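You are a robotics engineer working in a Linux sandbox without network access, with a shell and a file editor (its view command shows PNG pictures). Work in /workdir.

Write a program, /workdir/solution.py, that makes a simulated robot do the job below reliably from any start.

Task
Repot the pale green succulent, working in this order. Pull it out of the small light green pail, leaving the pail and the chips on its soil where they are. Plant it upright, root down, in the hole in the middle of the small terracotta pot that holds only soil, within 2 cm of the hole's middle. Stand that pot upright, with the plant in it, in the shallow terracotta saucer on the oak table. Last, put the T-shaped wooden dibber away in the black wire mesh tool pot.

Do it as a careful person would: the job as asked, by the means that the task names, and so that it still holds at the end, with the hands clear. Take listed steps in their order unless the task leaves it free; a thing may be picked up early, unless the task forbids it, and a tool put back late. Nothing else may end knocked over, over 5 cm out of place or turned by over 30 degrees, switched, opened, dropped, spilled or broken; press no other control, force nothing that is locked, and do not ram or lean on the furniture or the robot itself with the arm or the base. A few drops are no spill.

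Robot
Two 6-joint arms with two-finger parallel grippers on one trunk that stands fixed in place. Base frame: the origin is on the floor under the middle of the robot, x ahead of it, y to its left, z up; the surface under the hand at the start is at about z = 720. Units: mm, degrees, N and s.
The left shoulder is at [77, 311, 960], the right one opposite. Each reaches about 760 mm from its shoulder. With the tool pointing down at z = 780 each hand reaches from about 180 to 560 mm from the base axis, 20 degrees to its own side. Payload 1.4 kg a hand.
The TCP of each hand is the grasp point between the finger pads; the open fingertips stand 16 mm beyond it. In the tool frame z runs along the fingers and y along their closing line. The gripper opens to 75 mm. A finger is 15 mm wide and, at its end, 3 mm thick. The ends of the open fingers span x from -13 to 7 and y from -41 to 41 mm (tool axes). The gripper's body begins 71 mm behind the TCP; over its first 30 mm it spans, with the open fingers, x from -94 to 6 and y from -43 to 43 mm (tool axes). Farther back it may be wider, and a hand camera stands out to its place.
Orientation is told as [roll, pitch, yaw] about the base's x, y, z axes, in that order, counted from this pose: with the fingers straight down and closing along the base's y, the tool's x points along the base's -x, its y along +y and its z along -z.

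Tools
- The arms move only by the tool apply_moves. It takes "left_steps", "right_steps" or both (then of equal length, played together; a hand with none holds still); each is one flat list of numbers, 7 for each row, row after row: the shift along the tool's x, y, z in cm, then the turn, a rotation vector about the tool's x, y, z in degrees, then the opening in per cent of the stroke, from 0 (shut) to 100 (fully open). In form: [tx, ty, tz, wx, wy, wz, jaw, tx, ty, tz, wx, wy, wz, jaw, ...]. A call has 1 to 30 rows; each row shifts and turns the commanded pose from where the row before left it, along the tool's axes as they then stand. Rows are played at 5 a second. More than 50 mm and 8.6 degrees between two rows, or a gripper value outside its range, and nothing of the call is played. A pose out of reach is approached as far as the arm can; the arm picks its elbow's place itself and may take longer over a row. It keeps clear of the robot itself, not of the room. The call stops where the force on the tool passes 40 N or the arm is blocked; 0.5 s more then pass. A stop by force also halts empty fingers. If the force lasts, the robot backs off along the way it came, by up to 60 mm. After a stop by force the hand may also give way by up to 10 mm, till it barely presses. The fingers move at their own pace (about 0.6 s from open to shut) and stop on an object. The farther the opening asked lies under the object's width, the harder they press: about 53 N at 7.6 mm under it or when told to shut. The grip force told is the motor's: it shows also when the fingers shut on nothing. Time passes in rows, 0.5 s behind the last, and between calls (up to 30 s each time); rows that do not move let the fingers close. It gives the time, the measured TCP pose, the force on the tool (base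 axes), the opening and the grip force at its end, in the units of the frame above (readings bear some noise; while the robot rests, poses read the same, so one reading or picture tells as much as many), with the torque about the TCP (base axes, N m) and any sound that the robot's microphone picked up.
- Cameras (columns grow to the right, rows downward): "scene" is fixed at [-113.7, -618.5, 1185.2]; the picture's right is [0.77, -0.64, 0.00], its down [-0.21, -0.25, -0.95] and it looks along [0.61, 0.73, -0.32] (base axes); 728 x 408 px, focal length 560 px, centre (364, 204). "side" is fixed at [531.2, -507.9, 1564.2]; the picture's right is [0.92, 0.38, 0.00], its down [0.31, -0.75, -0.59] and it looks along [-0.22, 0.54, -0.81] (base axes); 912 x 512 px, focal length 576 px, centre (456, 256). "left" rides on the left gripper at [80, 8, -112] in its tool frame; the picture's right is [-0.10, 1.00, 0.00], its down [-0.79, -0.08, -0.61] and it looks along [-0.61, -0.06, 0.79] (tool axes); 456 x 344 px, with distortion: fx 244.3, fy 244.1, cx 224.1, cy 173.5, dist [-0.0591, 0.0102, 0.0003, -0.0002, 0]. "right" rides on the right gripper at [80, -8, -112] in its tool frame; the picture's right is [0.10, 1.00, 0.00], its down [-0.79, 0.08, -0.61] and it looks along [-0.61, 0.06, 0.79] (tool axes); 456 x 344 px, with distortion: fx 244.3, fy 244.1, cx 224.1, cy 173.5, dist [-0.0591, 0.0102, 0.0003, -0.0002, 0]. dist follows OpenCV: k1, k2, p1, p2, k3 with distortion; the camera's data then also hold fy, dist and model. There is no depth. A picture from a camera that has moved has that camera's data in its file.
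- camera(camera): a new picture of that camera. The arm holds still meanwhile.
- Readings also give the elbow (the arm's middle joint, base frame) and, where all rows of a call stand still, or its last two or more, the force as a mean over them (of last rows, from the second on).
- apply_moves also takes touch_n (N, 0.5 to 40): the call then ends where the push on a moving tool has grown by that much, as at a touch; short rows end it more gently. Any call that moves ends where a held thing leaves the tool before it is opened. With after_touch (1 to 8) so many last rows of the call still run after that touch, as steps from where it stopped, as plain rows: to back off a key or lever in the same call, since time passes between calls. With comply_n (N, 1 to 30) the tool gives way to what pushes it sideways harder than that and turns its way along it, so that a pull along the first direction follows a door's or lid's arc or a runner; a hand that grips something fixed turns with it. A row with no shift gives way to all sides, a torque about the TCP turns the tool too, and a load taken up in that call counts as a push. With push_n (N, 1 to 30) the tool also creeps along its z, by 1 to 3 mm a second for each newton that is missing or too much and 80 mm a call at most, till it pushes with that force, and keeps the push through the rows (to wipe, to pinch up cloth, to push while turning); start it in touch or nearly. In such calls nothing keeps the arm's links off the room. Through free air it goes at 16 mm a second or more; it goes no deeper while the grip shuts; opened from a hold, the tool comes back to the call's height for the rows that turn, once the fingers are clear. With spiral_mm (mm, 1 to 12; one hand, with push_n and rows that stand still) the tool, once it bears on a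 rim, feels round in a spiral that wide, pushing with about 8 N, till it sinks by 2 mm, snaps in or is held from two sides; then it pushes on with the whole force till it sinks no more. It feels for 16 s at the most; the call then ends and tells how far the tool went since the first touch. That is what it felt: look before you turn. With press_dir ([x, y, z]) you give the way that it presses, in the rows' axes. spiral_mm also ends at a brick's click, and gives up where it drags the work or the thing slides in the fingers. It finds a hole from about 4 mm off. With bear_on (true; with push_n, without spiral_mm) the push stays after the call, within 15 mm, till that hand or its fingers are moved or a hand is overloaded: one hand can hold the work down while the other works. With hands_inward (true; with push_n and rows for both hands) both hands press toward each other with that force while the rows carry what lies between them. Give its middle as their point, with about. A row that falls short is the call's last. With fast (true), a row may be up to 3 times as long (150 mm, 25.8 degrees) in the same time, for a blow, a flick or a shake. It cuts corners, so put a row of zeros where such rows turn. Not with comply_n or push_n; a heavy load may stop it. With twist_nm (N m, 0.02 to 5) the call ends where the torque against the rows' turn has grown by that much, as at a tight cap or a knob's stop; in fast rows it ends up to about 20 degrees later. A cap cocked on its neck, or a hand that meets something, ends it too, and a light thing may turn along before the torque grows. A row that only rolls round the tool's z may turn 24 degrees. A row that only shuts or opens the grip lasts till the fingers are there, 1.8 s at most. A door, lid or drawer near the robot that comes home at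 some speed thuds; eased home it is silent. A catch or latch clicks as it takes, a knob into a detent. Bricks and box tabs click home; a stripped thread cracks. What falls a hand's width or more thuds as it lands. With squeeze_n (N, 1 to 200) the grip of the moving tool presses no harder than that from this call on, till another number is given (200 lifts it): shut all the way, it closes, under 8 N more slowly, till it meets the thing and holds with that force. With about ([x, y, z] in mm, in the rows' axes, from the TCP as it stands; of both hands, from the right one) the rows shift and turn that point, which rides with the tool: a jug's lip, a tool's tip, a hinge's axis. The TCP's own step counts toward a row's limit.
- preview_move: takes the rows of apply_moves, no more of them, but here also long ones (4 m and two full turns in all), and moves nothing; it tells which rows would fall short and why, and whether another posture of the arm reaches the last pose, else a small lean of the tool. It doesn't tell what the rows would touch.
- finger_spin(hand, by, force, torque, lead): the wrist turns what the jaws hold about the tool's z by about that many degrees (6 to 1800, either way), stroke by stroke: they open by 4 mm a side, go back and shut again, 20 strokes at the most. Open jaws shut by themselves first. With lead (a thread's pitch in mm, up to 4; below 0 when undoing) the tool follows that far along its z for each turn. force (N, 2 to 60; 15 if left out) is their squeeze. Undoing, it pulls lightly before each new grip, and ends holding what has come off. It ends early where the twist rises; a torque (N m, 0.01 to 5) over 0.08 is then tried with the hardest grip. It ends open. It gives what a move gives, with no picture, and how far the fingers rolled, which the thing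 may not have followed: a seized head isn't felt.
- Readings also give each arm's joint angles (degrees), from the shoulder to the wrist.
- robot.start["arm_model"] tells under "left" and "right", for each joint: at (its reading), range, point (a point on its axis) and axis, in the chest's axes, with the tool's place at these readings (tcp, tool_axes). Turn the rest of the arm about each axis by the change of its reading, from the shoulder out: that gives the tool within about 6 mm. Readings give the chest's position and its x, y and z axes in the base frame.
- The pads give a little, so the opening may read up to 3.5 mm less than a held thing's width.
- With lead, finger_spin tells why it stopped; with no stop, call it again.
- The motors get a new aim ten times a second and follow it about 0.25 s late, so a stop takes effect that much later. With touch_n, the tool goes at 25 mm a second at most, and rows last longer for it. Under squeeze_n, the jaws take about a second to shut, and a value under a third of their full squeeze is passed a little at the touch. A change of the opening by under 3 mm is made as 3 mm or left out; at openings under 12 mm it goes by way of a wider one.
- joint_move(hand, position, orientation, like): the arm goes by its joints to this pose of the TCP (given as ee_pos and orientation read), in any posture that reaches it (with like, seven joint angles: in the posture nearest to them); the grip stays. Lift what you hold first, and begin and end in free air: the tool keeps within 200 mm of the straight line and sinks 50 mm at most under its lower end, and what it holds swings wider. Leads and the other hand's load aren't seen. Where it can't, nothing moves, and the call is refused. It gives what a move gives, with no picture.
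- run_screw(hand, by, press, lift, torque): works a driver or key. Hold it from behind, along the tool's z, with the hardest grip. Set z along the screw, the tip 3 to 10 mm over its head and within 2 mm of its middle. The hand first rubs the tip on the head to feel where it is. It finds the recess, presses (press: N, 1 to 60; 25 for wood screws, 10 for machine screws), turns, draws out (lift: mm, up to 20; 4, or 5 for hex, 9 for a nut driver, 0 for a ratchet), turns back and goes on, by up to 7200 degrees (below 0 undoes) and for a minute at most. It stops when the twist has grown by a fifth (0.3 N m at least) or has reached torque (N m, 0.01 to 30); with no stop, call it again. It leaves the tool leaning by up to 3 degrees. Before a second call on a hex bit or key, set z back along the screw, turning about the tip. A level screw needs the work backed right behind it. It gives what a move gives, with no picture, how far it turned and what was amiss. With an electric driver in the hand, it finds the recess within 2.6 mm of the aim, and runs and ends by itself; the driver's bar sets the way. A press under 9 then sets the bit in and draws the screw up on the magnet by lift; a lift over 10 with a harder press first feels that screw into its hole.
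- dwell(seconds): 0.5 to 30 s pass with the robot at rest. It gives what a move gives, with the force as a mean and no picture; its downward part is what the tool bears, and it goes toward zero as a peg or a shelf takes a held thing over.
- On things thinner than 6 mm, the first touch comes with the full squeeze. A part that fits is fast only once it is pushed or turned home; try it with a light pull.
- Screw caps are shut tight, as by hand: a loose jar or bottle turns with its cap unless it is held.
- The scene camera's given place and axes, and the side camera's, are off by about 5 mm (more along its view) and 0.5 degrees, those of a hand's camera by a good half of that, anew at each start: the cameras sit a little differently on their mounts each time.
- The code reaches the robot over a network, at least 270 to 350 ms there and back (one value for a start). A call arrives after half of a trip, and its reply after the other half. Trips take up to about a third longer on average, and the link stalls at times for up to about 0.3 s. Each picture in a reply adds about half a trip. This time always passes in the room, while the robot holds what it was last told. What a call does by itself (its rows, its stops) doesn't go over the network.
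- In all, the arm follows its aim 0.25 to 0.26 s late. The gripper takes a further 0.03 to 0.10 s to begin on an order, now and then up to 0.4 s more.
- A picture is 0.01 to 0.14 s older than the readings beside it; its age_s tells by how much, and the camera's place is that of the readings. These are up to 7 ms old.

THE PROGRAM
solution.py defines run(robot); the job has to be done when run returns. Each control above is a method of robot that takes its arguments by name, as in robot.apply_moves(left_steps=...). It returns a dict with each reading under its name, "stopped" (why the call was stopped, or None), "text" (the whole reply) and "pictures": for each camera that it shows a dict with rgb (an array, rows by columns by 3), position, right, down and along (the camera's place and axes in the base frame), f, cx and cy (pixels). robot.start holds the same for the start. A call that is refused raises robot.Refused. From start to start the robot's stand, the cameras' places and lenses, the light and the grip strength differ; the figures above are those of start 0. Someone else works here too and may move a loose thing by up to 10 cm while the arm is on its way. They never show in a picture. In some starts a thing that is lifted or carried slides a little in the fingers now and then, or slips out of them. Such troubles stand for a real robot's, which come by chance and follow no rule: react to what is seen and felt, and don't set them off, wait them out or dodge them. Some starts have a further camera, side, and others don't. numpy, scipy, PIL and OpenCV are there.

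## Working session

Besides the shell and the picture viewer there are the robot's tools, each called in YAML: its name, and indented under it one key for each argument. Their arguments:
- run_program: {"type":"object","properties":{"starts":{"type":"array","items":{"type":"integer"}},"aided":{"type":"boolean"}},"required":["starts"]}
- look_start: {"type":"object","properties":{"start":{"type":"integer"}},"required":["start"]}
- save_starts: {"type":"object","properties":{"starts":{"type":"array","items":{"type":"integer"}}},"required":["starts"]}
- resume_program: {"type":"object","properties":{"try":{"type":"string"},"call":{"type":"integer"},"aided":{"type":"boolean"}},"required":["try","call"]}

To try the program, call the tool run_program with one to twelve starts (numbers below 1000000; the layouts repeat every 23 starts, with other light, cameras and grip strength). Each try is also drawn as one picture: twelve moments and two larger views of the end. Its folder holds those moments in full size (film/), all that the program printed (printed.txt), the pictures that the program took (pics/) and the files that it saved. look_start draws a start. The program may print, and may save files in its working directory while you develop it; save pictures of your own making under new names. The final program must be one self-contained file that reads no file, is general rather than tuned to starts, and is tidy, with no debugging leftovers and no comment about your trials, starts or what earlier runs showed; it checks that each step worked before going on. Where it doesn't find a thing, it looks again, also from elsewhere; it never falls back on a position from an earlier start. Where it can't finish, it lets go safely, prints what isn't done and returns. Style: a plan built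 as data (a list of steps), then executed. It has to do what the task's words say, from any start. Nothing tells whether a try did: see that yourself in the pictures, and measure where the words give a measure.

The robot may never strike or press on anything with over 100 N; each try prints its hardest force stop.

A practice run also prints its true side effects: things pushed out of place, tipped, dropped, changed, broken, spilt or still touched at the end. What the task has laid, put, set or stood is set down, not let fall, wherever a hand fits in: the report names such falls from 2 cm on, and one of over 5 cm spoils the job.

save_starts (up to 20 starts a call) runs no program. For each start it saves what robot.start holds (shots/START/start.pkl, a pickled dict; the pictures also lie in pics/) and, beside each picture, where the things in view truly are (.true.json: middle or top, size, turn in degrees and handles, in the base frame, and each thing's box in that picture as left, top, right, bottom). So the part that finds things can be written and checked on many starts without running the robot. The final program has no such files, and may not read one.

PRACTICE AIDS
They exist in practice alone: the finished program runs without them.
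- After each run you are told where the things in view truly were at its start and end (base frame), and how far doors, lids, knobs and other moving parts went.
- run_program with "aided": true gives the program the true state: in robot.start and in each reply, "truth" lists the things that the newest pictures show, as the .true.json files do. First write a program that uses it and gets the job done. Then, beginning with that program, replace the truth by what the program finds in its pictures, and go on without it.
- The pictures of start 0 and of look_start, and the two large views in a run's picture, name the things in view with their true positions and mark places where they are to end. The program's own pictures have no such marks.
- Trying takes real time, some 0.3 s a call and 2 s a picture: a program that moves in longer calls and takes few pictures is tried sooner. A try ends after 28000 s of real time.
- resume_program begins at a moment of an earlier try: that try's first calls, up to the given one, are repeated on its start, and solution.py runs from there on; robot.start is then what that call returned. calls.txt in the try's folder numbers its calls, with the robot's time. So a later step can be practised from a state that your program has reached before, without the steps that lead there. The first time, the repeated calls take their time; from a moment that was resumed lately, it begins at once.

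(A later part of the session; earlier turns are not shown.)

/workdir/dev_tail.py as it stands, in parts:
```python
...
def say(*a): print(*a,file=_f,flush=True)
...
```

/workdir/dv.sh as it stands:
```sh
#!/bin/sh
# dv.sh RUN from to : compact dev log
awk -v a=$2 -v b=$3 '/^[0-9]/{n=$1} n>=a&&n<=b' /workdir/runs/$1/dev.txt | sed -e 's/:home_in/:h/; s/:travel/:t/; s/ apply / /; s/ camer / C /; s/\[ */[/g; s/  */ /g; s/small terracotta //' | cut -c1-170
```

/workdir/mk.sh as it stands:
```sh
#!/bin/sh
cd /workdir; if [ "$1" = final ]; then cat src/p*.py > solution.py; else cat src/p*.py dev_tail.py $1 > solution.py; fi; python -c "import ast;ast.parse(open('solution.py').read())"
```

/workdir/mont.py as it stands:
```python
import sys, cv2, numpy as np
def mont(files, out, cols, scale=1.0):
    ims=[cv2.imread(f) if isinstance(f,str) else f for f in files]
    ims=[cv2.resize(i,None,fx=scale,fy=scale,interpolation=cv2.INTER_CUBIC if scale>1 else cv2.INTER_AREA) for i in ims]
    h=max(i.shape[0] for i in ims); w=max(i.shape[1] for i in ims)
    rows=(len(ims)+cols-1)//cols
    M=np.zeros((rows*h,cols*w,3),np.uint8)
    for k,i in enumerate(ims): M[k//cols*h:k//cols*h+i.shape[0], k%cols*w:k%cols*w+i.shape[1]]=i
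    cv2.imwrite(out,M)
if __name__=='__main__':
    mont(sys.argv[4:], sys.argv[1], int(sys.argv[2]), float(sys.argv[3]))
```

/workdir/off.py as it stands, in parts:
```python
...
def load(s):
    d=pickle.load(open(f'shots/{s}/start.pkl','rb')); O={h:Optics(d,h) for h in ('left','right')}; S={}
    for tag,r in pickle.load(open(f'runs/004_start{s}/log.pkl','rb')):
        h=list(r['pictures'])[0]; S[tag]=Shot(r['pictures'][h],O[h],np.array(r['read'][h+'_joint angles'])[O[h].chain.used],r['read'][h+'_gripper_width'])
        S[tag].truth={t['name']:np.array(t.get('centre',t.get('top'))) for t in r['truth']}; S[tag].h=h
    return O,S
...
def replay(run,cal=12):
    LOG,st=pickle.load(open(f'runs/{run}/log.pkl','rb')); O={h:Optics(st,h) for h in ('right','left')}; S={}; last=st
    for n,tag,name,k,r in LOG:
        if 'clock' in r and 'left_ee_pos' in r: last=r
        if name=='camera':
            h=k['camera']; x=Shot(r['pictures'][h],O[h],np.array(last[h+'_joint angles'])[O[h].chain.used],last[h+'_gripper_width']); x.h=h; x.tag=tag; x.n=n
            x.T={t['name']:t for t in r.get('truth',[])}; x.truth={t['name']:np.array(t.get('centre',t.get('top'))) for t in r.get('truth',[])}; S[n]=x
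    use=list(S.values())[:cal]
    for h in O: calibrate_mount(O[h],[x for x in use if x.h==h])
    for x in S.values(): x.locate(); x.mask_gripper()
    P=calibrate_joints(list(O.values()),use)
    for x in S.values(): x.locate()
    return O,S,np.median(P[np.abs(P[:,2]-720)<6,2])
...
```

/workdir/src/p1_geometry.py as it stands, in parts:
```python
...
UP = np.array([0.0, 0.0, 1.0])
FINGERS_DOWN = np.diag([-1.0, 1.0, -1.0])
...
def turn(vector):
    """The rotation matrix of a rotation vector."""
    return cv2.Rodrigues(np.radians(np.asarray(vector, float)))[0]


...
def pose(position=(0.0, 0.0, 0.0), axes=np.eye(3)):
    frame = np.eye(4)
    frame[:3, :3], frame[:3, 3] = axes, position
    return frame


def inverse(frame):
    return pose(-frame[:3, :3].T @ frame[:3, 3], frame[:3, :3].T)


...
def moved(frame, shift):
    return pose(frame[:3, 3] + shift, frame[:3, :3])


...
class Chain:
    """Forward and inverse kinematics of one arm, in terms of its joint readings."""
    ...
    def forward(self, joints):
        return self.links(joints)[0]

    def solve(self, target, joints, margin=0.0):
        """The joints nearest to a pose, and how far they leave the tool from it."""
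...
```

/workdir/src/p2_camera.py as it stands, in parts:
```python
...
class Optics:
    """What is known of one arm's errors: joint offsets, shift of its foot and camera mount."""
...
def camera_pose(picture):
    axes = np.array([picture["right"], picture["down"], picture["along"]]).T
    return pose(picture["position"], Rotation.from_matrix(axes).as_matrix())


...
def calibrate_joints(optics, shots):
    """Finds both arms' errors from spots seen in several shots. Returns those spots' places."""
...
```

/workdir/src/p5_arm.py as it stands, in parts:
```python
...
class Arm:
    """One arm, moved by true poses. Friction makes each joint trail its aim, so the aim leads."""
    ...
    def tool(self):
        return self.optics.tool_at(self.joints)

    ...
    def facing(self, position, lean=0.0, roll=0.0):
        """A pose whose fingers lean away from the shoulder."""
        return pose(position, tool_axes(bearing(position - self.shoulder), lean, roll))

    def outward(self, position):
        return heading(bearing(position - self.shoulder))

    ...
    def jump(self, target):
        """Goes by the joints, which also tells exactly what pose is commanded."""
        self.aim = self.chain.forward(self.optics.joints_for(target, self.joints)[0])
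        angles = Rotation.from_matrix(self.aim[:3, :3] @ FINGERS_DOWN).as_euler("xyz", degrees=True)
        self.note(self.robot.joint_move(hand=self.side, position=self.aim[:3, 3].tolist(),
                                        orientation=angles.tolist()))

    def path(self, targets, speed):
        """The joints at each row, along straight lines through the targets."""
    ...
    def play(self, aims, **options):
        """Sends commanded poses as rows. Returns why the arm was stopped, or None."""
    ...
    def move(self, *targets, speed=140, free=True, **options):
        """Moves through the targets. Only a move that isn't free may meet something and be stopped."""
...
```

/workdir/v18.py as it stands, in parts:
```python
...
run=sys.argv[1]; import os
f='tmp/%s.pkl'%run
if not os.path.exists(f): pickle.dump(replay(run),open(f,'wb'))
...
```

```bash
cd /workdir; ./dv.sh 013_start0 76 98; echo S3; ./dv.sh 013_start3 28 140 | grep -v "plant l t" | head -60
cat > t14.py <<'E'
from off import *
for run in sys.argv[1:]:
    LOG,st=pickle.load(open(f'runs/{run}/log.pkl','rb')); O,S,t=replay(run); pickle.dump((O,S,t),open('tmp/%s.pkl'%run,'wb'))
    P=calibrate_joints(list(O.values()),list(S.values())[:12]); h,e=np.histogram(P[:,2],np.arange(690,880,5)); print(run,t,len(P)); print(e[:-1].astype(int)); print(h); print(O['left'].errors,O['right'].errors)
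E
python t14.py 013_start1 013_start0
```

```text
76 plant l t124 [389.8 3. 822.9] w45.6 f[7 -5 -1]
77 plant l t125 [386.3 7.4 821.6] w45.2 f[3 -2 0]
78 plant l t127 [389.5 1.3 821.3] w45.2 f[-2 4 1]
79 plant l t128 [388.7 4.2 824.4] w45.2 f[0 -1 -3]
80 plant C l plant(398,-1,806,2,-151.0)
81 plant l t131 [387.1 2.7 815.5] w45.2 f[1 -1 6]
82 plant l t133 [390.3 0.5 827.4] w45.2 f[1 0 -2]
83 plant l t134 [392.5 -1.6 833.8] w45.2 f[3 -2 -2]
84 plant l t136 [388.6 1.7 816.9] w45.2 f[-1 -1 2]
85 plant l t137 [391.4 0.5 822.7] w45.2 f[1 -1 -2]
86 plant l t138 [388.4 3.3 824.9] w45.2 f[0 -1 -1]
87 plant l t140 [391.3 -0.8 821.4] w45.2 f[-3 5 0]
88 plant l t141 [393.1 -1.3 826.2] w45.2 f[6 -5 -1]
89 plant l t142 [391.2 -0.2 823. ] w45.2 f[-2 3 2]
90 plant C l plant(402,-4,806,3,-150.0)
91 plant l t145 [389.8 2.2 807.1] w45.2 f[0 0 1]
92 plant l t147 [389.2 0.1 795.8] w45.2 f[-1 1 4]
93 plant l t149 [389.1 0.3 795.5] w52.1 f[-2 2 4]
94 plant l t150 [385.8 3. 798.1] w52.4 f[1 -1 -4]
95 plant l t156 [385.9 2.6 798.9] w52.4 f[1 0 -5]
96 plant l t158 [384.2 4.8 836.6] w52.4 f[0 0 -4]
97 plant C l plant(392,-1,819,2,-150.0) pot(392,4,793,2,-90.0)
 spot planted pot None
98 plant:park:t l t164 [279.8 331.6 1000.9] w52.4 f[1 -1 -4]
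S3
28 pull_plant:h:t l t53 [536.9 201.7 866.1] w74.8 f[4 -1 2]
29 pull_plant:h C l
 spot green pail [544. 198.1 722.5]
30 pull_plant:h:t l t55 [541.7 196.7 830.1] w54.8 f[-11 4 -1]
31 pull_plant:h C l
 spot green pail None
32 pull_plant:h:search:t l t59 [493.3 208.3 926.7] w54.8 f[2 -1 0]
33 pull_plant:h:search C l
 spot green pail [544.2 201.1 722.5]
34 pull_plant:h:t l t63 [537.5 198.2 821.8] w54.8 f[0 0 1]
35 pull_plant:h C l
 spot green pail [541.4 198.3 722.5]
41 pull_plant C l pail(548,202,752,0,-91.0) plant(544,202,807,1,-91.0)
42 plant:h:t l t80 [392.2 1. 848.2] w45.5 f[1 -2 1]
43 plant:h C l plant(403,-5,825,1,-150.0)
 spot pot [394.8 -0.1 722.5]
51 plant C l plant(402,-3,804,1,-150.0)
61 plant C l plant(408,-4,806,1,-149.0)
71 plant C l plant(404,-1,806,1,-149.0)
81 plant C l plant(402,1,804,1,-149.0)
91 plant C l plant(401,-2,806,1,-150.0)
98 plant C l plant(400,-4,780,0,-149.0) pot(399,0,753,0,-89.0)
 spot planted pot [393.3 -1.5 722.5]
99 plant:park:t l t160 [276.8 330. 1000.4] w75.1 f[2 -1 -1]
100 take_pot:h:t r t165 [369.5 -24.6 828.2] w74.5 f[0 0 1]
101 take_pot:h C r
 spot planted pot [394. 1.4 722.5]
102 take_pot:h:t r t167 [366.7 -22.6 781.3] w74.5 f[-2 -2 3]
103 take_pot:h C r
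 spot planted pot [394.1 1.9 722.5]
104 take_pot r t169 [372.1 -16.7 781.4] w74.5 f[-3 -4 0]
105 take_pot r t170 [375.9 -14.8 781.3] w74.5 f[-2 -2 0]
106 take_pot r t172 [371.6 -18.9 777.8] w74.5 f[3 2 -2]
107 take_pot r t173 [376.1 -15.9 783.4] w74.5 f[4 3 -2]
108 take_pot r t174 [373.9 -15.9 781.4] w74.5 f[3 3 -1]
109 take_pot r t177 [390.5 -1.1 781.1] w74.5 f[-4 -4 1]
110 take_pot C r plant(401,-3,780,0,-146.0) pot(400,1,753,0,-87.0)
 spot planted pot [394.8 2.3 722.5]
111 take_pot r t180 [391.5 -2. 780.9] w70.2 f[-1 -2 1]
112 take_pot r t182 [387.1 -5.4 821.4] w70.2 f[0 1 -4]
113 take_pot C r plant(396,-6,819,2,-145.0) pot(394,-3,792,2,-86.0)
114 stand_pot:h:t r t185 [309.4 -173.5 825.3] w70.2 f[1 2 -3]
115 stand_pot:h C r plant(316,-174,824,1,-160.0) pot(316,-170,797,1,-101.0)
 spot saucer None
116 stand_pot:h:search:t r t188 [286.8 -184.6 933.2] w70.2 f[-2 1 -4]
117 stand_pot:h:search C r plant(293,-186,931,4,-161.0) pot(291,-182,904,4,-102.0)
 spot saucer None
118 stand_pot:h:search:t r t191 [197.7 -229. 931. ] w70.2 f[3 -1 0]
119 stand_pot:h:search C r plant(204,-230,928,4,-161.0) pot(202,-226,901,4,-101.0)
 spot saucer None
120 stand_pot:h:search:t r t195 [227.5 -109.9 928.3] w70.2 f[-2 -3 -3]
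121 stand_pot:h:search C r plant(235,-109,925,5,-140.0) pot(232,-107,898,5,-81.0)
 spot saucer [332.2 -158.6 722.5]
122 stand_pot:h:t r t198 [308. -174.2 821.7] w70.2 f[1 0 -1]
123 stand_pot:h C r plant(315,-175,820,1,-160.0) pot(315,-171,794,1,-101.0)
 spot saucer None
124 stand_pot:h:search:t r t201 [288.9 -181.3 932.2] w70.2 f[1 0 -4]
125 stand_pot:h:search C r plant(295,-182,930,5,-160.0) pot(293,-179,903,5,-101.0)
 spot saucer None
126 stand_pot:h:search:t r t204 [198.2 -227.9 932.6] w70.2 f[2 0 -1]
013_start1 720.2593855606569 790
[690 695 700 705 710 715 720 725 730 735 740 745 750 755 760 765 770 775 780 785 790 795 800 805 810 815 820 825 830 835 840 845 850 855 860 865 870]
[  0   0   5   6  19  70  69  63  18   7   7   5   3   4  10  18  82 127  38  29  34  33  38  25  14   7   9   1   2   8   1   1   1   0   0   0   0]
[  0.4   0.7   0.3   4.6   0.9   2.6  -0.1  -0.5   0.3  -0.1  -0.2  -0.1] [  0.3   0.6   0.0  -2.2   0.8  -1.0   0.1   0.5  -0.3  -0.4  -0.3  -0.3]
013_start0 721.0762436164473 942
[690 695 700 705 710 715 720 725 730 735 740 745 750 755 760 765 770 775 780 785 790 795 800 805 810 815 820 825 830 835 840 845 850 855 860 865 870]
[  0   0   7  11  45  80 154  76  33  15  11   4   2   2  12  33  75 108  49  43  30  22  24  22  17   6   4   0   3   0   0   0   1   0   1   0   1]
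[  0.8   0.8   0.5   2.8   1.7   3.2  -0.6  -1.1   0.1  -0.1  -0.3  -0.1] [  0.3   0.3   0.5   0.5   0.1   0.4   0.6   1.1  -0.1  -0.1   0.1  -0.3]
```

```bash
cd /workdir
cat > jl.py <<'E'
from off import *
def jl(run,side):
    LOG,st=pickle.load(open(f'runs/{run}/log.pkl','rb')); ch=Chain(st,side); q=ch.home; aim=None; out=[]
    for n,tag,name,k,r in LOG:
        rows=[]
        if name=='joint_move' and k['hand']==side:
            aim=pose(k['position'],Rotation.from_euler('xyz',k['orientation'],degrees=True).as_matrix()@FINGERS_DOWN)
        elif name=='apply_moves' and side+'_steps' in k:
            for w in np.array(k[side+'_steps']).reshape(-1,7):
                aim=aim@pose(10*w[:3],turn(w[3:6])); q=ch.solve(aim,q)[0]; rows.append(q)
        else: continue
        q=ch.solve(aim,q)[0]
        told=pose(r[side+'_ee_pos'],Rotation.from_euler('xyz',r[side+'_orientation'],degrees=True).as_matrix()@FINGERS_DOWN)
        out.append((n,tag,q,ch.solve(told,q)[0],np.array(r[side+'_joint angles'])[ch.used],np.array(rows)))
    return out
if __name__=='__main__':
    D=jl(sys.argv[1],sys.argv[2]); a,b=map(int,sys.argv[3:5]); f=lambda v:' '.join('%5.2f'%x for x in v)
    for p,c in zip(D,D[1:]):
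        if a<=c[0]<=b: print(c[0],'%2d'%len(c[5]),'dcmd',f(np.clip((c[2]-p[2])[:5],-9,9)),'| dq',f(np.clip((c[3]-p[3])[:5],-9,9)),'| lag',f((c[2]-c[3])[:6]))
E
python jl.py 013_start0 left 28 72
```

```text
28 19 dcmd -9.00  9.00 -9.00  0.52 -3.33 | dq -9.00  9.00 -9.00  1.35 -2.80 | lag -0.23 -0.24  0.51  0.01 -0.10  0.08
30  4 dcmd  3.65 -6.81  9.00 -9.00  8.21 | dq  3.12 -5.74  9.00 -9.00  7.63 | lag  0.30 -1.31  0.78 -0.36  0.48  0.28
32  3 dcmd  0.39  0.16  1.39 -1.71  0.12 | dq  0.37  0.13  0.95 -1.15  0.12 | lag  0.32 -1.28  1.22 -0.92  0.47  0.43
33  7 dcmd  0.00  3.23  1.61 -2.98  0.04 | dq  0.14  1.16  2.36 -3.51  0.23 | lag  0.18  0.80  0.47 -0.39  0.28  0.39
34  5 dcmd  0.00  0.00  0.00  0.00  0.00 | dq -0.01  0.28  0.37 -0.23 -0.03 | lag  0.19  0.51  0.11 -0.16  0.31  0.15
35 12 dcmd -0.00 -4.82 -4.70  7.73 -0.00 | dq  0.04 -3.36 -3.55  6.69  0.01 | lag  0.15 -0.95 -1.05  0.88  0.30  0.14
37 18 dcmd  9.00 -8.67  9.00 -7.05 -7.32 | dq  9.00 -9.00  9.00 -6.06 -6.80 | lag  0.03  0.45  0.51 -0.11 -0.22 -0.50
39  3 dcmd -0.40  1.18  1.73 -3.00 -0.05 | dq -0.13  1.23  1.71 -2.85 -0.00 | lag -0.24  0.39  0.53 -0.26 -0.26 -0.27
40  2 dcmd -0.04  0.41  0.53 -1.08 -0.04 | dq -0.11  0.20  0.82 -1.21 -0.21 | lag -0.17  0.60  0.25 -0.14 -0.09  0.06
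41  2 dcmd  0.38 -0.00 -1.59  1.07  0.70 | dq  0.16 -0.01 -0.61  0.51  0.32 | lag  0.05  0.61 -0.73  0.42  0.28 -0.32
42  2 dcmd -0.34  0.00  1.59 -1.00 -0.63 | dq -0.06  0.37  0.54 -0.50 -0.21 | lag -0.22  0.24  0.32 -0.07 -0.13  0.07
43  2 dcmd -0.02 -1.50 -1.59  1.00  0.63 | dq -0.13 -0.06 -1.11  0.86  0.35 | lag -0.11 -1.21 -0.16  0.07  0.15 -0.42
44  2 dcmd  0.36  0.00  1.59 -1.00 -0.63 | dq  0.21 -0.01  0.46 -0.43 -0.40 | lag  0.04 -1.19  0.97 -0.50 -0.09 -0.45
45  2 dcmd -0.34  0.00  0.20 -0.14  0.63 | dq -0.23 -0.42  1.08 -0.67  0.33 | lag -0.07 -0.77  0.10  0.04  0.22 -0.26
47  7 dcmd  0.34  2.72  1.13 -2.35 -0.63 | dq  0.15  0.43  0.68 -1.10 -0.25 | lag  0.12  1.52  0.54 -1.21 -0.16  0.26
48  4 dcmd -0.00 -3.43 -2.48  3.84 -0.00 | dq  0.01 -0.75 -1.50  2.35 -0.06 | lag  0.11 -1.16 -0.44  0.27 -0.10  0.16
49  2 dcmd -0.65  2.51 -1.63  0.88  0.63 | dq -0.31  0.75 -1.92  0.97  0.16 | lag -0.23  0.60 -0.15  0.18  0.37 -0.08
50  3 dcmd -0.03  0.42  2.08 -2.29 -0.63 | dq -0.17  0.54  1.58 -1.92 -0.32 | lag -0.08  0.47  0.35 -0.19  0.06  0.32
51  2 dcmd  0.36 -1.78 -1.21  1.01  0.63 | dq  0.24 -0.33 -0.32  0.83  0.65 | lag  0.05 -0.97 -0.55 -0.00  0.04  0.19
52  2 dcmd -0.34  1.78 -0.00 -0.78 -0.63 | dq -0.23  0.12 -0.00 -0.71 -0.43 | lag -0.07  0.68 -0.55 -0.07 -0.16  0.18
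53  2 dcmd  0.34 -0.03  0.00  0.78  0.03 | dq  0.27  0.09  0.04  0.07 -0.00 | lag -0.00  0.56 -0.58  0.63 -0.13  0.20
54  2 dcmd -0.34 -1.75  0.00 -0.00  0.03 | dq -0.13 -0.17 -0.18  0.45  0.09 | lag -0.21 -1.01 -0.40  0.18 -0.19 -0.03
56  7 dcmd -0.01  2.99  2.12 -3.11 -0.06 | dq -0.08  0.69  0.74 -1.42 -0.12 | lag -0.14  1.29  0.98 -1.52 -0.12 -0.27
57  4 dcmd -0.00 -3.27 -2.34  3.69 -0.00 | dq -0.09 -0.92 -0.67  1.70 -0.02 | lag -0.05 -1.06 -0.68  0.48 -0.10 -0.19
58  2 dcmd  0.02 -0.94  2.05  0.09  0.62 | dq  0.16 -1.22  1.42  0.09  0.49 | lag -0.19 -0.78 -0.04  0.48  0.03  0.19
59  3 dcmd -0.15  2.60 -0.76 -2.24 -0.63 | dq -0.17  1.27 -0.22 -1.53 -0.51 | lag -0.16  0.55 -0.58 -0.23 -0.09  0.14
60  2 dcmd  0.04 -1.92 -0.02  1.13  0.63 | dq -0.02 -0.10 -0.27  0.75  0.41 | lag -0.11 -1.28 -0.34  0.16  0.13  0.10
61  2 dcmd  0.06  0.01  1.05 -0.88 -0.63 | dq  0.01 -0.36  0.50 -0.82 -0.42 | lag -0.07 -0.91  0.21  0.10 -0.08  0.04
62  2 dcmd  0.04  0.00 -1.02  0.88  0.63 | dq -0.00 -0.22 -0.08  0.48  0.41 | lag -0.03 -0.69 -0.74  0.50  0.14 -0.01
63  2 dcmd  0.04  1.69 -0.00  0.04 -0.63 | dq  0.04  0.32 -0.21  0.21 -0.28 | lag -0.02  0.68 -0.53  0.34 -0.21 -0.10
65  7 dcmd  0.01  1.23  2.15 -3.28 -0.01 | dq  0.03  0.65  0.62 -1.47 -0.16 | lag -0.05  1.27  1.00 -1.47 -0.06 -0.33
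66  4 dcmd -0.00 -3.11 -2.46  3.76 -0.00 | dq -0.08 -0.77 -0.95  1.82 -0.08 | lag  0.03 -1.07 -0.51  0.46  0.03 -0.07
67  2 dcmd  0.47 -0.96  1.94  0.26  0.64 | dq  0.30 -1.02  1.13  0.27  0.64 | lag  0.20 -1.01  0.30  0.45  0.03  0.19
68  3 dcmd  0.00  2.56  0.35 -2.34 -0.63 | dq -0.02  0.94  0.48 -1.40 -0.40 | lag  0.22  0.60  0.17 -0.48 -0.19  0.18
69  2 dcmd -0.00 -2.03 -1.05  1.23  0.00 | dq  0.03 -0.65 -0.27  0.32 -0.14 | lag  0.19 -0.78 -0.61  0.42 -0.05  0.23
71  7 dcmd  0.05  3.06  2.17 -3.44  0.63 | dq  0.04  1.02  0.46 -1.49  0.11 | lag  0.19  1.26  1.09 -1.53  0.46  0.24
72  4 dcmd  0.00 -3.19 -2.53  3.82  0.00 | dq -0.09 -0.93 -0.86  1.89  0.07 | lag  0.29 -1.01 -0.57  0.40  0.39  0.33
```

```bash
cd /workdir; cat > t15.py <<'E'
from jl import *
f=lambda v:' '.join('%5.2f'%x for x in v)
for run in sys.argv[1:]:
    LOG,st=pickle.load(open(f'runs/{run}/log.pkl','rb')); O=Optics(st,'left'); D={c[0]:c for c in jl(run,'left')}
    print(run)
    for n,tag,name,k,r in LOG:
        if name=='camera' and k['camera']=='left' and n-1 in D and 26<n<75:
            c=D[n-1]; q=O.chain.solve(camera_pose(r['pictures']['left'])@inverse(O.told_mount),c[3])[0]
            print(n,'lag',f(c[2]-c[3]),'| creep',f(q-c[3]))
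E
python t15.py 013_start0 012_start5; python jl.py 012_start5 left 28 47;  python jl.py 013_start3 left 28 50
```

```text
013_start0
27 lag -0.05  1.06 -1.25  0.84  0.43 -0.18 | creep  0.11 -0.16  0.19 -0.09  0.07  0.16
29 lag -0.23 -0.24  0.51  0.01 -0.10  0.08 | creep -0.03  0.18 -0.27  0.14  0.03 -0.01
31 lag  0.30 -1.31  0.78 -0.36  0.48  0.28 | creep  0.02  0.13 -0.27  0.18  0.11  0.07
36 lag  0.15 -0.95 -1.05  0.88  0.30  0.14 | creep -0.02  0.05 -0.12  0.12  0.00 -0.02
38 lag  0.03  0.45  0.51 -0.11 -0.22 -0.50 | creep  0.08 -0.12  0.13 -0.10  0.10  0.13
46 lag -0.07 -0.77  0.10  0.04  0.22 -0.26 | creep  0.06 -0.00 -0.06  0.03  0.10  0.08
55 lag -0.21 -1.01 -0.40  0.18 -0.19 -0.03 | creep  0.09 -0.04  0.11 -0.13  0.10  0.08
64 lag -0.02  0.68 -0.53  0.34 -0.21 -0.10 | creep  0.04 -0.10  0.12 -0.10 -0.00  0.06
70 lag  0.19 -0.78 -0.61  0.42 -0.05  0.23 | creep  0.03  0.00 -0.05  0.04  0.01  0.07
012_start5
27 lag -0.09  0.86 -0.80  0.43  0.08 -0.17 | creep -0.00 -0.14  0.24 -0.03 -0.14  0.03
29 lag -0.14  0.89 -0.02 -0.03 -0.22  0.33 | creep -0.00  0.17 -0.25  0.12  0.03  0.00
31 lag  0.30 -0.62 -0.17  0.26  0.37  0.32 | creep -0.01  0.13 -0.28  0.20  0.01 -0.00
38 lag  0.07  0.23  0.69 -0.37 -0.25 -0.38 | creep  0.08 -0.13  0.15  0.01  0.02  0.07
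48 lag -0.02 -0.86 -0.48  0.42  0.08  0.09 | creep  0.08 -0.08  0.05  0.10  0.04  0.10
28 19 dcmd -9.00  9.00 -9.00 -5.13 -0.24 | dq -9.00  9.00 -9.00 -4.68  0.05 | lag -0.14  0.89 -0.02 -0.03 -0.22  0.33
30  3 dcmd  3.95 -5.13  9.00 -9.00  8.66 | dq  3.51 -3.62  9.00 -9.00  8.06 | lag  0.30 -0.62 -0.17  0.26  0.37  0.32
32  3 dcmd  0.43  2.60  0.43 -1.35  0.15 | dq  0.35  1.25  0.18 -1.13  0.11 | lag  0.39  0.72  0.07  0.05  0.41  0.45
33  2 dcmd  0.10 -1.54  0.06  0.01 -0.00 | dq  0.19 -0.06 -0.00  0.24  0.10 | lag  0.29 -0.76  0.13 -0.17  0.31  0.53
34  7 dcmd  0.00  3.09  1.13 -2.81  0.02 | dq  0.16  1.81  0.61 -2.32  0.15 | lag  0.14  0.53  0.65 -0.66  0.18  0.26
35  5 dcmd  0.00  0.00  0.00  0.00  0.00 | dq  0.09  0.03  0.23 -0.30  0.13 | lag  0.05  0.49  0.42 -0.36  0.05  0.28
36 12 dcmd -0.00 -4.92 -4.66  7.94 -0.00 | dq -0.02 -3.28 -4.02  7.39 -0.06 | lag  0.07 -1.15 -0.21  0.20  0.10  0.29
37 19 dcmd  9.00 -6.44  9.00 -3.81 -8.01 | dq  9.00 -7.81  8.71 -3.24 -7.66 | lag  0.07  0.23  0.69 -0.37 -0.25 -0.38
39  3 dcmd  0.62  1.39  1.81 -3.28  0.65 | dq  0.28  1.31  2.07 -3.39  0.11 | lag  0.41  0.31  0.43 -0.26  0.29 -0.10
40  3 dcmd  0.11  0.50  0.55 -1.12 -0.01 | dq  0.35  0.48  0.36 -1.03  0.07 | lag  0.17  0.32  0.62 -0.35  0.21  0.32
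41  2 dcmd -0.44 -0.06  0.08 -0.04 -0.59 | dq -0.13  0.04  0.12 -0.05 -0.05 | lag -0.15  0.22  0.59 -0.33 -0.33  0.16
42  7 dcmd  0.00  1.36  1.16 -2.46 -0.03 | dq  0.07  1.22  1.17 -2.30 -0.06 | lag -0.21  0.35  0.58 -0.49 -0.29 -0.28
43  7 dcmd -0.00  1.96  1.38 -3.42  0.04 | dq -0.08  1.35  1.12 -2.95 -0.22 | lag -0.13  0.97  0.84 -0.96 -0.03  0.08
44  2 dcmd  0.00  0.00  0.00  0.00  0.00 | dq  0.01 -0.07  0.04  0.03 -0.10 | lag -0.14  1.04  0.80 -1.00  0.06  0.07
45  6 dcmd  0.00 -3.25 -2.25  3.54  0.00 | dq -0.14 -1.19 -1.23  2.23  0.02 | lag -0.01 -1.03 -0.22  0.31  0.05  0.00
46  2 dcmd  0.00  0.00  0.00  0.00  0.00 | dq -0.00 -0.11 -0.03  0.04 -0.00 | lag -0.00 -0.91 -0.19  0.27  0.05  0.01
47  5 dcmd -0.00 -3.69 -4.27  7.76 -0.00 | dq  0.01 -3.74 -3.97  7.61 -0.03 | lag -0.02 -0.86 -0.48  0.42  0.08  0.09
28 19 dcmd -9.00  9.00 -9.00  9.00 -1.68 | dq -9.00  9.00 -9.00  9.00 -1.22 | lag -0.12  1.26 -0.79  0.39 -0.14 -0.03
30  3 dcmd  3.30 -9.00  9.00 -9.00  8.08 | dq  2.96 -9.00  9.00 -9.00  7.61 | lag  0.22  0.61 -0.02  0.79  0.33  0.16
32 11 dcmd -0.55 -9.00 -7.08  9.00 -7.82 | dq -0.23 -8.86 -6.25  9.00 -7.39 | lag -0.10 -0.57 -0.86  0.86 -0.10 -0.21
34 12 dcmd  0.24  9.00  6.82 -9.00  7.73 | dq  0.10  9.00  5.07 -9.00  7.15 | lag  0.04  0.53  0.89 -0.60  0.49  0.12
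36  3 dcmd  0.36 -1.31  2.31 -2.36  0.16 | dq  0.37 -0.21  2.16 -2.01  0.30 | lag  0.04 -0.56  1.04 -0.95  0.35  0.28
37  2 dcmd -0.27 -0.00  0.30 -0.30 -0.56 | dq -0.09  0.01  0.30 -0.54 -0.02 | lag -0.15 -0.57  1.04 -0.71 -0.19  0.00
38  7 dcmd -0.06  2.47  1.66 -2.91 -0.04 | dq -0.08  1.13  2.47 -3.28 -0.05 | lag -0.12  0.78  0.23 -0.34 -0.18 -0.39
39  5 dcmd  0.00  0.00  0.00  0.00  0.00 | dq -0.01  0.01  0.14 -0.48 -0.19 | lag -0.11  0.77  0.09  0.14  0.01 -0.24
40 12 dcmd -0.00 -4.13 -4.67  7.26 -0.00 | dq  0.03 -1.80 -4.78  7.52  0.05 | lag -0.14 -1.56  0.20 -0.11 -0.04 -0.27
42 19 dcmd  9.00 -9.00  9.00 -8.13 -7.62 | dq  9.00 -9.00  9.00 -8.25 -7.26 | lag  0.04  0.41  0.38  0.01 -0.40 -0.25
44  3 dcmd -0.37  0.98  2.00 -3.01 -0.12 | dq -0.08  0.87  2.37 -3.14 -0.04 | lag -0.24  0.52  0.01  0.14 -0.49 -0.10
45  2 dcmd -0.00  0.46  0.37 -0.91 -0.00 | dq  0.02  0.74  0.09 -0.43 -0.14 | lag -0.26  0.24  0.30 -0.35 -0.34  0.06
46  2 dcmd  0.00 -1.34  0.00 -0.16  0.00 | dq -0.18 -0.03 -0.05 -0.32 -0.13 | lag -0.08 -1.07  0.35 -0.19 -0.22 -0.24
47  2 dcmd  0.01  0.00 -0.00 -0.01  0.06 | dq -0.01 -0.01  0.03 -0.01 -0.00 | lag -0.06 -1.06  0.32 -0.19 -0.16 -0.26
48  2 dcmd  0.02 -0.00  0.00  0.01  0.63 | dq -0.00 -0.34  0.59 -0.44  0.11 | lag -0.05 -0.71 -0.26  0.26  0.36  0.11
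49  2 dcmd  0.02  1.33 -0.53  0.45 -0.04 | dq  0.03  0.05 -0.04  0.19  0.26 | lag -0.06  0.58 -0.75  0.52  0.06  0.31
50  2 dcmd -0.01  0.03 -0.00  0.00 -0.64 | dq -0.01  0.00 -0.01  0.02 -0.48 | lag -0.05  0.60 -0.75  0.51 -0.10  0.23
```

```bash
cd /workdir; cat > exp6.py <<'E'


def run(robot):
    arm=Arm(robot,'left'); rng=np.random.default_rng(1); R=[]
    T0=arm.facing(np.array([400,0,880.]),15); arm.jump(moved(T0,40*UP)); arm.move(moved(T0,14*UP))
    out=arm.outward(T0[:3,3]); B=np.array([out,np.cross(UP,out),UP])
    def err(T): return B@(arm.tool-T)[:3,3]
    def ramp(target,speed,relax):
        lead,anchor=arm.lead(),arm.joints; Q=list(arm.path([target],speed)); d=Q[-1]-anchor
        new=np.where(np.abs(d)>0.12,arm.leads[(d>0)*1,range(6)],0 if relax else lead)
        n=1+int(np.abs(new-lead).max()/0.3)
        aims=[arm.chain.forward(anchor+lead+(new-lead)*(k+1)/n) for k in range(n)]+[arm.chain.forward(q+new) for q in Q]
        arm.play(aims+aims[-1:])
        arm.leads[(d>0)*1,range(6)]+=0.5*np.clip(arm.lead()-new,-.6,.6)*(np.abs(d)>0.5)
    def glide(target,n,rows,gain=1.0):
        a=arm.tool; prev=a[:3,3]
        for k in range(n):
            g=a[:3,3]+(target-a)[:3,3]*min(1,(k+1.5)/n) if k<n-1 else target[:3,3]
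            d=(g-prev)+gain*(prev-arm.tool[:3,3]); prev=g
            arm.play([moved(arm.aim,d*(i+1)/rows) for i in range(rows)])
    for i in range(6):
      for name in ('move','ramp','relax','glide'):
        T=moved(T0,np.r_[rng.uniform(-4,4,2),0]); arm.move(moved(T,26*UP),speed=40)
        if name=='move': arm.move(T,speed=15); e=err(T); arm.move(moved(T,-10*UP),speed=12)
        elif name=='glide': arm.move(moved(T,14*UP),speed=25); glide(T,4,2); e=err(T); glide(moved(T,-10*UP),2,3)
        else: ramp(T,15,name=='relax'); e=err(T); ramp(moved(T,-10*UP),12,name=='relax')
        R.append((name,e,err(moved(T,-10*UP)),arm.lead()))
    for name in ('move','ramp','relax','glide'):
        for r in R:
            if r[0]==name: say(name,r[1],r[2],np.round(r[3]*10).astype(int))
        E=np.array([np.r_[r[1],r[2]] for r in R if r[0]==name]); print(name,np.sqrt((E**2).mean(0)))
E
./mk.sh exp6.py
```

```text
(no output)
```

run_program:
  starts: [0,3]

```text
start 0: the program crashed; ended at 0 s after 1 calls; force stops 0; side effects: none; picture: runs/014_start0/film.png
truly, at the start (base frame, mm): green pail middle [550.0, 200.0, 752.0], turned -90.0 degrees; pale green succulent middle [547.0, 200.0, 773.0], turned -90.0 degrees; planting hole in the small terracotta pot top [400.0, 0.0, 749.0], turned -90.0 degrees; small terracotta pot middle [400.0, 0.0, 753.0], turned -90.0 degrees; plant saucer middle [340.0, -160.0, 734.0], turned -90.0 degrees; wooden dibber middle [480.0, -127.0, 726.0], turned -90.0 degrees; wire mesh tool pot middle [570.0, -200.0, 769.0], turned -90.0 degrees; white planted pot middle [527.0, 108.0, 784.0], turned -90.0 degrees; round terracotta planter middle [623.0, 17.0, 795.0], turned -90.0 degrees
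truly, at the end (base frame, mm): green pail middle [550.0, 200.0, 752.0], turned -90.0 degrees; pale green succulent middle [547.0, 200.0, 773.0], turned -90.0 degrees; planting hole in the small terracotta pot top [400.0, 0.0, 749.0], turned -90.0 degrees; small terracotta pot middle [400.0, 0.0, 753.0], turned -90.0 degrees; plant saucer middle [340.0, -160.0, 734.0], turned -90.0 degrees; wooden dibber middle [480.0, -127.0, 726.0], turned -90.0 degrees; wire mesh tool pot middle [570.0, -200.0, 769.0], turned -90.0 degrees; white planted pot middle [527.0, 108.0, 784.0], turned -90.0 degrees; round terracotta planter middle [623.0, 17.0, 795.0], turned -90.0 degrees
Traceback (most recent call last):
  File "solution.py", line 1065, in run
    T0=arm.facing(np.array([400,0,880.]),15); arm.jump(moved(T0,40*UP)); arm.move(moved(T0,14*UP))
                                              ~~~~~~~~^^^^^^^^^^^^^^^^^
  File "solution.py", line 670, in jump
    self.note(self.robot.joint_move(hand=self.side, position=self.aim[:3, 3].tolist(),
              ~~~~~~~~~~~~~~~~~~~~~^^^^^^^^^^^^^^^^^^^^^^^^^^^^^^^^^^^^^^^^^^^^^^^^^^^
Refused: it found no way there; nothing moved

start 3: the program crashed; ended at 0 s after 1 calls; force stops 0; side effects: none; picture: runs/014_start3/film.png
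truly, at the start (base frame, mm): green pail middle [550.0, 200.0, 752.0], turned -90.0 degrees; pale green succulent middle [547.0, 200.0, 773.0], turned -90.0 degrees; planting hole in the small terracotta pot top [400.0, 0.0, 749.0], turned -90.0 degrees; small terracotta pot middle [400.0, 0.0, 753.0], turned -90.0 degrees; plant saucer middle [340.0, -160.0, 734.0], turned -90.0 degrees; wooden dibber middle [480.0, -127.0, 726.0], turned -90.0 degrees; wire mesh tool pot middle [570.0, -200.0, 769.0], turned -90.0 degrees; white planted pot middle [527.0, 108.0, 784.0], turned -90.0 degrees
truly, at the end (base frame, mm): green pail middle [550.0, 200.0, 752.0], turned -90.0 degrees; pale green succulent middle [547.0, 200.0, 773.0], turned -90.0 degrees; planting hole in the small terracotta pot top [400.0, 0.0, 749.0], turned -90.0 degrees; small terracotta pot middle [400.0, 0.0, 753.0], turned -90.0 degrees; plant saucer middle [340.0, -160.0, 734.0], turned -90.0 degrees; wooden dibber middle [480.0, -127.0, 726.0], turned -90.0 degrees; wire mesh tool pot middle [570.0, -200.0, 769.0], turned -90.0 degrees; white planted pot middle [527.0, 108.0, 784.0], turned -90.0 degrees
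Traceback (most recent call last):
  File "solution.py", line 1065, in run
    T0=arm.facing(np.array([400,0,880.]),15); arm.jump(moved(T0,40*UP)); arm.move(moved(T0,14*UP))
                                              ~~~~~~~~^^^^^^^^^^^^^^^^^
  File "solution.py", line 670, in jump
    self.note(self.robot.joint_move(hand=self.side, position=self.aim[:3, 3].tolist(),
              ~~~~~~~~~~~~~~~~~~~~~^^^^^^^^^^^^^^^^^^^^^^^^^^^^^^^^^^^^^^^^^^^^^^^^^^^
Refused: it found no way there; nothing moved
```

```bash
cd /workdir; sed -i 's/arm.jump(moved(T0,40\*UP)); arm.move(moved(T0,14\*UP))/arm.jump(arm.tool); arm.move(moved(T0,90*UP),moved(T0,14*UP))/' exp6.py; ./mk.sh exp6.py
```

```text
(no output)
```

run_program:
  starts: [0,3]
  aided: true

```text
start 0: the program ran to its end; ended at 762 s after 204 calls; force stops 0; side effects: none; picture: runs/015_start0/film.png
truly, at the start (base frame, mm): green pail middle [550.0, 200.0, 752.0], turned -90.0 degrees; pale green succulent middle [547.0, 200.0, 773.0], turned -90.0 degrees; planting hole in the small terracotta pot top [400.0, 0.0, 749.0], turned -90.0 degrees; small terracotta pot middle [400.0, 0.0, 753.0], turned -90.0 degrees; plant saucer middle [340.0, -160.0, 734.0], turned -90.0 degrees; wooden dibber middle [480.0, -127.0, 726.0], turned -90.0 degrees; wire mesh tool pot middle [570.0, -200.0, 769.0], turned -90.0 degrees; white planted pot middle [527.0, 108.0, 784.0], turned -90.0 degrees; round terracotta planter middle [623.0, 17.0, 795.0], turned -90.0 degrees
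truly, at the end (base frame, mm): green pail middle [550.0, 200.0, 752.0], turned -90.0 degrees; pale green succulent middle [547.0, 200.0, 773.0], turned -90.0 degrees; planting hole in the small terracotta pot top [400.0, 0.0, 749.0], turned -90.0 degrees; small terracotta pot middle [400.0, 0.0, 753.0], turned -90.0 degrees; plant saucer middle [340.0, -160.0, 734.0], turned -90.0 degrees; wooden dibber middle [480.0, -127.0, 726.0], turned -90.0 degrees; wire mesh tool pot middle [570.0, -200.0, 769.0], turned -90.0 degrees; white planted pot middle [527.0, 108.0, 784.0], turned -90.0 degrees; round terracotta planter middle [623.0, 17.0, 795.0], turned -90.0 degrees; coir tuft middle [565.0, 224.0, 771.0], turned 173.0 degrees; red-edged succulent middle [636.0, 203.0, 809.0], turned -90.0 degrees; dry leaf middle [639.0, -110.0, 722.0], turned -54.0 degrees; frilled terracotta pot middle [641.0, 202.0, 767.0], turned -90.0 degrees; bark chip middle [678.0, 176.0, 799.0], turned 155.0 degrees; pebble middle [687.0, 207.0, 800.0], turned -165.0 degrees; white-edged spiky succulent middle [743.0, 90.0, 827.0], turned -90.0 degrees
move [ 50.7   6.6 109.7  49.8  15.4 120.2]
ramp [50.7  9.4 95.9 49.9 10.5 93.9]
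relax [38.  19.2 87.1 48.3 16.  89.9]
glide [34.7  5.4 83.4 34.7  5.4 92.9]

start 3: the program ran to its end; ended at 604 s after 172 calls; force stops 0; side effects: none; picture: runs/015_start3/film.png
truly, at the start (base frame, mm): green pail middle [550.0, 200.0, 752.0], turned -90.0 degrees; pale green succulent middle [547.0, 200.0, 773.0], turned -90.0 degrees; planting hole in the small terracotta pot top [400.0, 0.0, 749.0], turned -90.0 degrees; small terracotta pot middle [400.0, 0.0, 753.0], turned -90.0 degrees; plant saucer middle [340.0, -160.0, 734.0], turned -90.0 degrees; wooden dibber middle [480.0, -127.0, 726.0], turned -90.0 degrees; wire mesh tool pot middle [570.0, -200.0, 769.0], turned -90.0 degrees; white planted pot middle [527.0, 108.0, 784.0], turned -90.0 degrees
truly, at the end (base frame, mm): green pail middle [550.0, 200.0, 752.0], turned -90.0 degrees; pale green succulent middle [547.0, 200.0, 773.0], turned -90.0 degrees; planting hole in the small terracotta pot top [400.0, 0.0, 749.0], turned -90.0 degrees; small terracotta pot middle [400.0, 0.0, 753.0], turned -90.0 degrees; plant saucer middle [340.0, -160.0, 734.0], turned -90.0 degrees; wooden dibber middle [480.0, -127.0, 726.0], turned -90.0 degrees; wire mesh tool pot middle [570.0, -200.0, 769.0], turned -90.0 degrees; white planted pot middle [527.0, 108.0, 784.0], turned -90.0 degrees; round terracotta planter middle [623.0, 17.0, 795.0], turned -90.0 degrees; coir tuft middle [565.0, 224.0, 771.0], turned 173.0 degrees; dry leaf middle [639.0, -110.0, 722.0], turned -54.0 degrees; red-edged succulent middle [636.0, 203.0, 809.0], turned -90.0 degrees; frilled terracotta pot middle [641.0, 202.0, 767.0], turned -90.0 degrees; bark chip middle [678.0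, 176.0, 799.0], turned 155.0 degrees; white-edged spiky succulent middle [743.0, 90.0, 827.0], turned -90.0 degrees; pebble middle [687.0, 207.0, 800.0], turned -165.0 degrees
move [ 23.2   5.1  90.8  24.8   6.6 114.5]
ramp [15.1  7.1 71.3 21.5 10.7 74.3]
relax [23.7  7.  58.9 15.3  7.2 74.2]
glide [18.6  3.4 62.3 18.5  3.4 70. ]
```

```bash
cd /workdir; cat runs/015_start0/dev.txt | head -14; head -12 runs/015_start0/calls.txt | cut -c1-260
```

```text
move [-39.8  11.  124.5] [-37.5   8.4 117.8] [  22   53  224 -314    2   -3]
move [-27.4   3.7 109.2] [-29.5  -3.3 135.8] [  35  196   92 -198   11    4]
move [-17.3  -3.9 123.8] [-12.8  -5.2 133.6] [  37  227   79 -181   58    6]
move [-21.3  -1.6 103.2] [-16.4   1.1 135.5] [  -1  261   75 -211   40   -8]
move [-64.7  -7.8 105.4] [-65.1  32.1 104.9] [  45  338  -42 -241   30  -10]
move [-90.3  -6.8  87.7] [-89.2  16.7  84.7] [  39  499 -285   35   37  -12]
ramp [-40.1   9.6  95.2] [-45.6   9.7 107.6] [  33  120  119 -243   -6    5]
ramp [-27.4  -9.1 119.6] [-27.2  -8.2 129.4] [  -4  214   70 -177   33  -10]
ramp [-15.6  -9.1 116. ] [-22.8  19.3  51.1] [  21  191   -8 -107   38    4]
ramp [-20.3  -1.5  85.7] [-13.4   7.4  97.7] [  42  266    2 -142   22    0]
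ramp [-57.6   0.7  63.6] [-49.2  -6.5  71.9] [  44  336 -104 -152   27  -31]
ramp [-95.4  16.5  83.5] [-94.8  -5.4  85. ] [  26  511 -297   28   14  -18]
relax [-49.5   8.1  77.6] [-35.7   5.1  96.7] [  35  160   13 -157   -7    4]
relax [-20.9  -9.4 117.2] [-19.2  -9.3 125. ] [  -3  223   63 -156   48  -10]
1 0.9 s joint_move
2 5.5 s apply_moves
3 8.6 s apply_moves
4 9.9 s apply_moves
5 12.0 s apply_moves
6 13.1 s apply_moves
7 20.0 s apply_moves
8 21.4 s apply_moves
9 22.5 s apply_moves
10 24.2 s apply_moves
11 26.2 s apply_moves
12 28.1 s apply_moves
```

```bash
cd /workdir; python - <<'E'
s=open('exp6.py').read()
s=s.replace("    T0=arm.facing(np.array([400,0,880.]),15); arm.jump(arm.tool); arm.move(moved(T0,90*UP),moved(T0,14*UP))\n","""    T0=arm.facing(np.array([400,0,880.]),15); arm.jump(arm.tool)
    f=robot.apply_moves; texts=[]
    class P:
        joint_move=robot.joint_move
        def apply_moves(**k): r=f(**k); texts.append(r['text']); return r
    arm.robot=P; keep=arm.leads.copy(); arm.move(moved(T0,90*UP),moved(T0,14*UP)); say(texts[-1][:900],arm.lead()); arm.leads=keep
    r=Arm(robot,'right'); r.jump(r.tool); r.move(r.facing(np.array([280,-330,1000.]))); arm.jump(arm.tool); arm.move(moved(T0,14*UP))
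""")
open('exp6.py','w').write(s)
E
./mk.sh exp6.py
```

```text
(no output)
```

run_program:
  starts: [0,3]
  aided: true

```text
start 0: the program ran to its end; ended at 229 s after 108 calls; force stops 0; side effects: none; picture: runs/016_start0/film.png
truly, at the start (base frame, mm): green pail middle [550.0, 200.0, 752.0], turned -90.0 degrees; pale green succulent middle [547.0, 200.0, 773.0], turned -90.0 degrees; planting hole in the small terracotta pot top [400.0, 0.0, 749.0], turned -90.0 degrees; small terracotta pot middle [400.0, 0.0, 753.0], turned -90.0 degrees; plant saucer middle [340.0, -160.0, 734.0], turned -90.0 degrees; wooden dibber middle [480.0, -127.0, 726.0], turned -90.0 degrees; wire mesh tool pot middle [570.0, -200.0, 769.0], turned -90.0 degrees; white planted pot middle [527.0, 108.0, 784.0], turned -90.0 degrees; round terracotta planter middle [623.0, 17.0, 795.0], turned -90.0 degrees
truly, at the end (base frame, mm): green pail middle [550.0, 200.0, 752.0], turned -90.0 degrees; pale green succulent middle [547.0, 200.0, 773.0], turned -90.0 degrees; planting hole in the small terracotta pot top [400.0, 0.0, 749.0], turned -90.0 degrees; small terracotta pot middle [400.0, 0.0, 753.0], turned -90.0 degrees; plant saucer middle [340.0, -160.0, 734.0], turned -90.0 degrees; wooden dibber middle [480.0, -127.0, 726.0], turned -90.0 degrees; wire mesh tool pot middle [570.0, -200.0, 769.0], turned -90.0 degrees; white planted pot middle [527.0, 108.0, 784.0], turned -90.0 degrees; round terracotta planter middle [623.0, 17.0, 795.0], turned -90.0 degrees; coir tuft middle [565.0, 224.0, 771.0], turned 173.0 degrees; dry leaf middle [639.0, -110.0, 722.0], turned -54.0 degrees; red-edged succulent middle [636.0, 203.0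, 809.0], turned -90.0 degrees; frilled terracotta pot middle [641.0, 202.0, 767.0], turned -90.0 degrees; bark chip middle [678.0, 176.0, 799.0], turned 155.0 degrees; leaf brush middle [495.0, -360.0, 725.0], turned -87.0 degrees; pebble middle [687.0, 207.0, 800.0], turned -165.0 degrees
move [0.5 0.2 1.  0.5 0.7 0.8]
ramp [0.7 1.1 1.5 0.8 1.2 0.7]
relax [1.2 1.  0.9 0.8 0.7 1.4]
glide [0.3 0.3 0.6 0.8 0.3 1.6]

start 3: the program ran to its end; ended at 225 s after 108 calls; force stops 0; side effects: none; picture: runs/016_start3/film.png
truly, at the start (base frame, mm): green pail middle [550.0, 200.0, 752.0], turned -90.0 degrees; pale green succulent middle [547.0, 200.0, 773.0], turned -90.0 degrees; planting hole in the small terracotta pot top [400.0, 0.0, 749.0], turned -90.0 degrees; small terracotta pot middle [400.0, 0.0, 753.0], turned -90.0 degrees; plant saucer middle [340.0, -160.0, 734.0], turned -90.0 degrees; wooden dibber middle [480.0, -127.0, 726.0], turned -90.0 degrees; wire mesh tool pot middle [570.0, -200.0, 769.0], turned -90.0 degrees; white planted pot middle [527.0, 108.0, 784.0], turned -90.0 degrees
truly, at the end (base frame, mm): green pail middle [550.0, 200.0, 752.0], turned -90.0 degrees; pale green succulent middle [547.0, 200.0, 773.0], turned -90.0 degrees; planting hole in the small terracotta pot top [400.0, 0.0, 749.0], turned -90.0 degrees; small terracotta pot middle [400.0, 0.0, 753.0], turned -90.0 degrees; plant saucer middle [340.0, -160.0, 734.0], turned -90.0 degrees; wooden dibber middle [480.0, -127.0, 726.0], turned -90.0 degrees; wire mesh tool pot middle [570.0, -200.0, 769.0], turned -90.0 degrees; white planted pot middle [527.0, 108.0, 784.0], turned -90.0 degrees; round terracotta planter middle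 [623.0, 17.0, 795.0], turned -90.0 degrees; coir tuft middle [565.0, 224.0, 771.0], turned 173.0 degrees; dry leaf middle [639.0, -110.0, 722.0], turned -54.0 degrees; red-edged succulent middle [636.0, 203.0, 809.0], turned -90.0 degrees; frilled terracotta pot middle [641.0, 202.0, 767.0], turned -90.0 degrees; bark chip middle [678.0, 176.0, 799.0], turned 155.0 degrees; leaf brush middle [495.0, -360.0, 725.0], turned -87.0 degrees; white-edged spiky succulent middle [743.0, 90.0, 827.0], turned -90.0 degrees
move [1.1 0.9 1.2 0.8 0.8 0.4]
ramp [0.7 0.7 0.8 0.7 0.7 0.8]
relax [0.6 0.6 1.7 1.4 0.5 1.8]
glide [1.  0.4 1.3 0.9 0.3 1.3]
```

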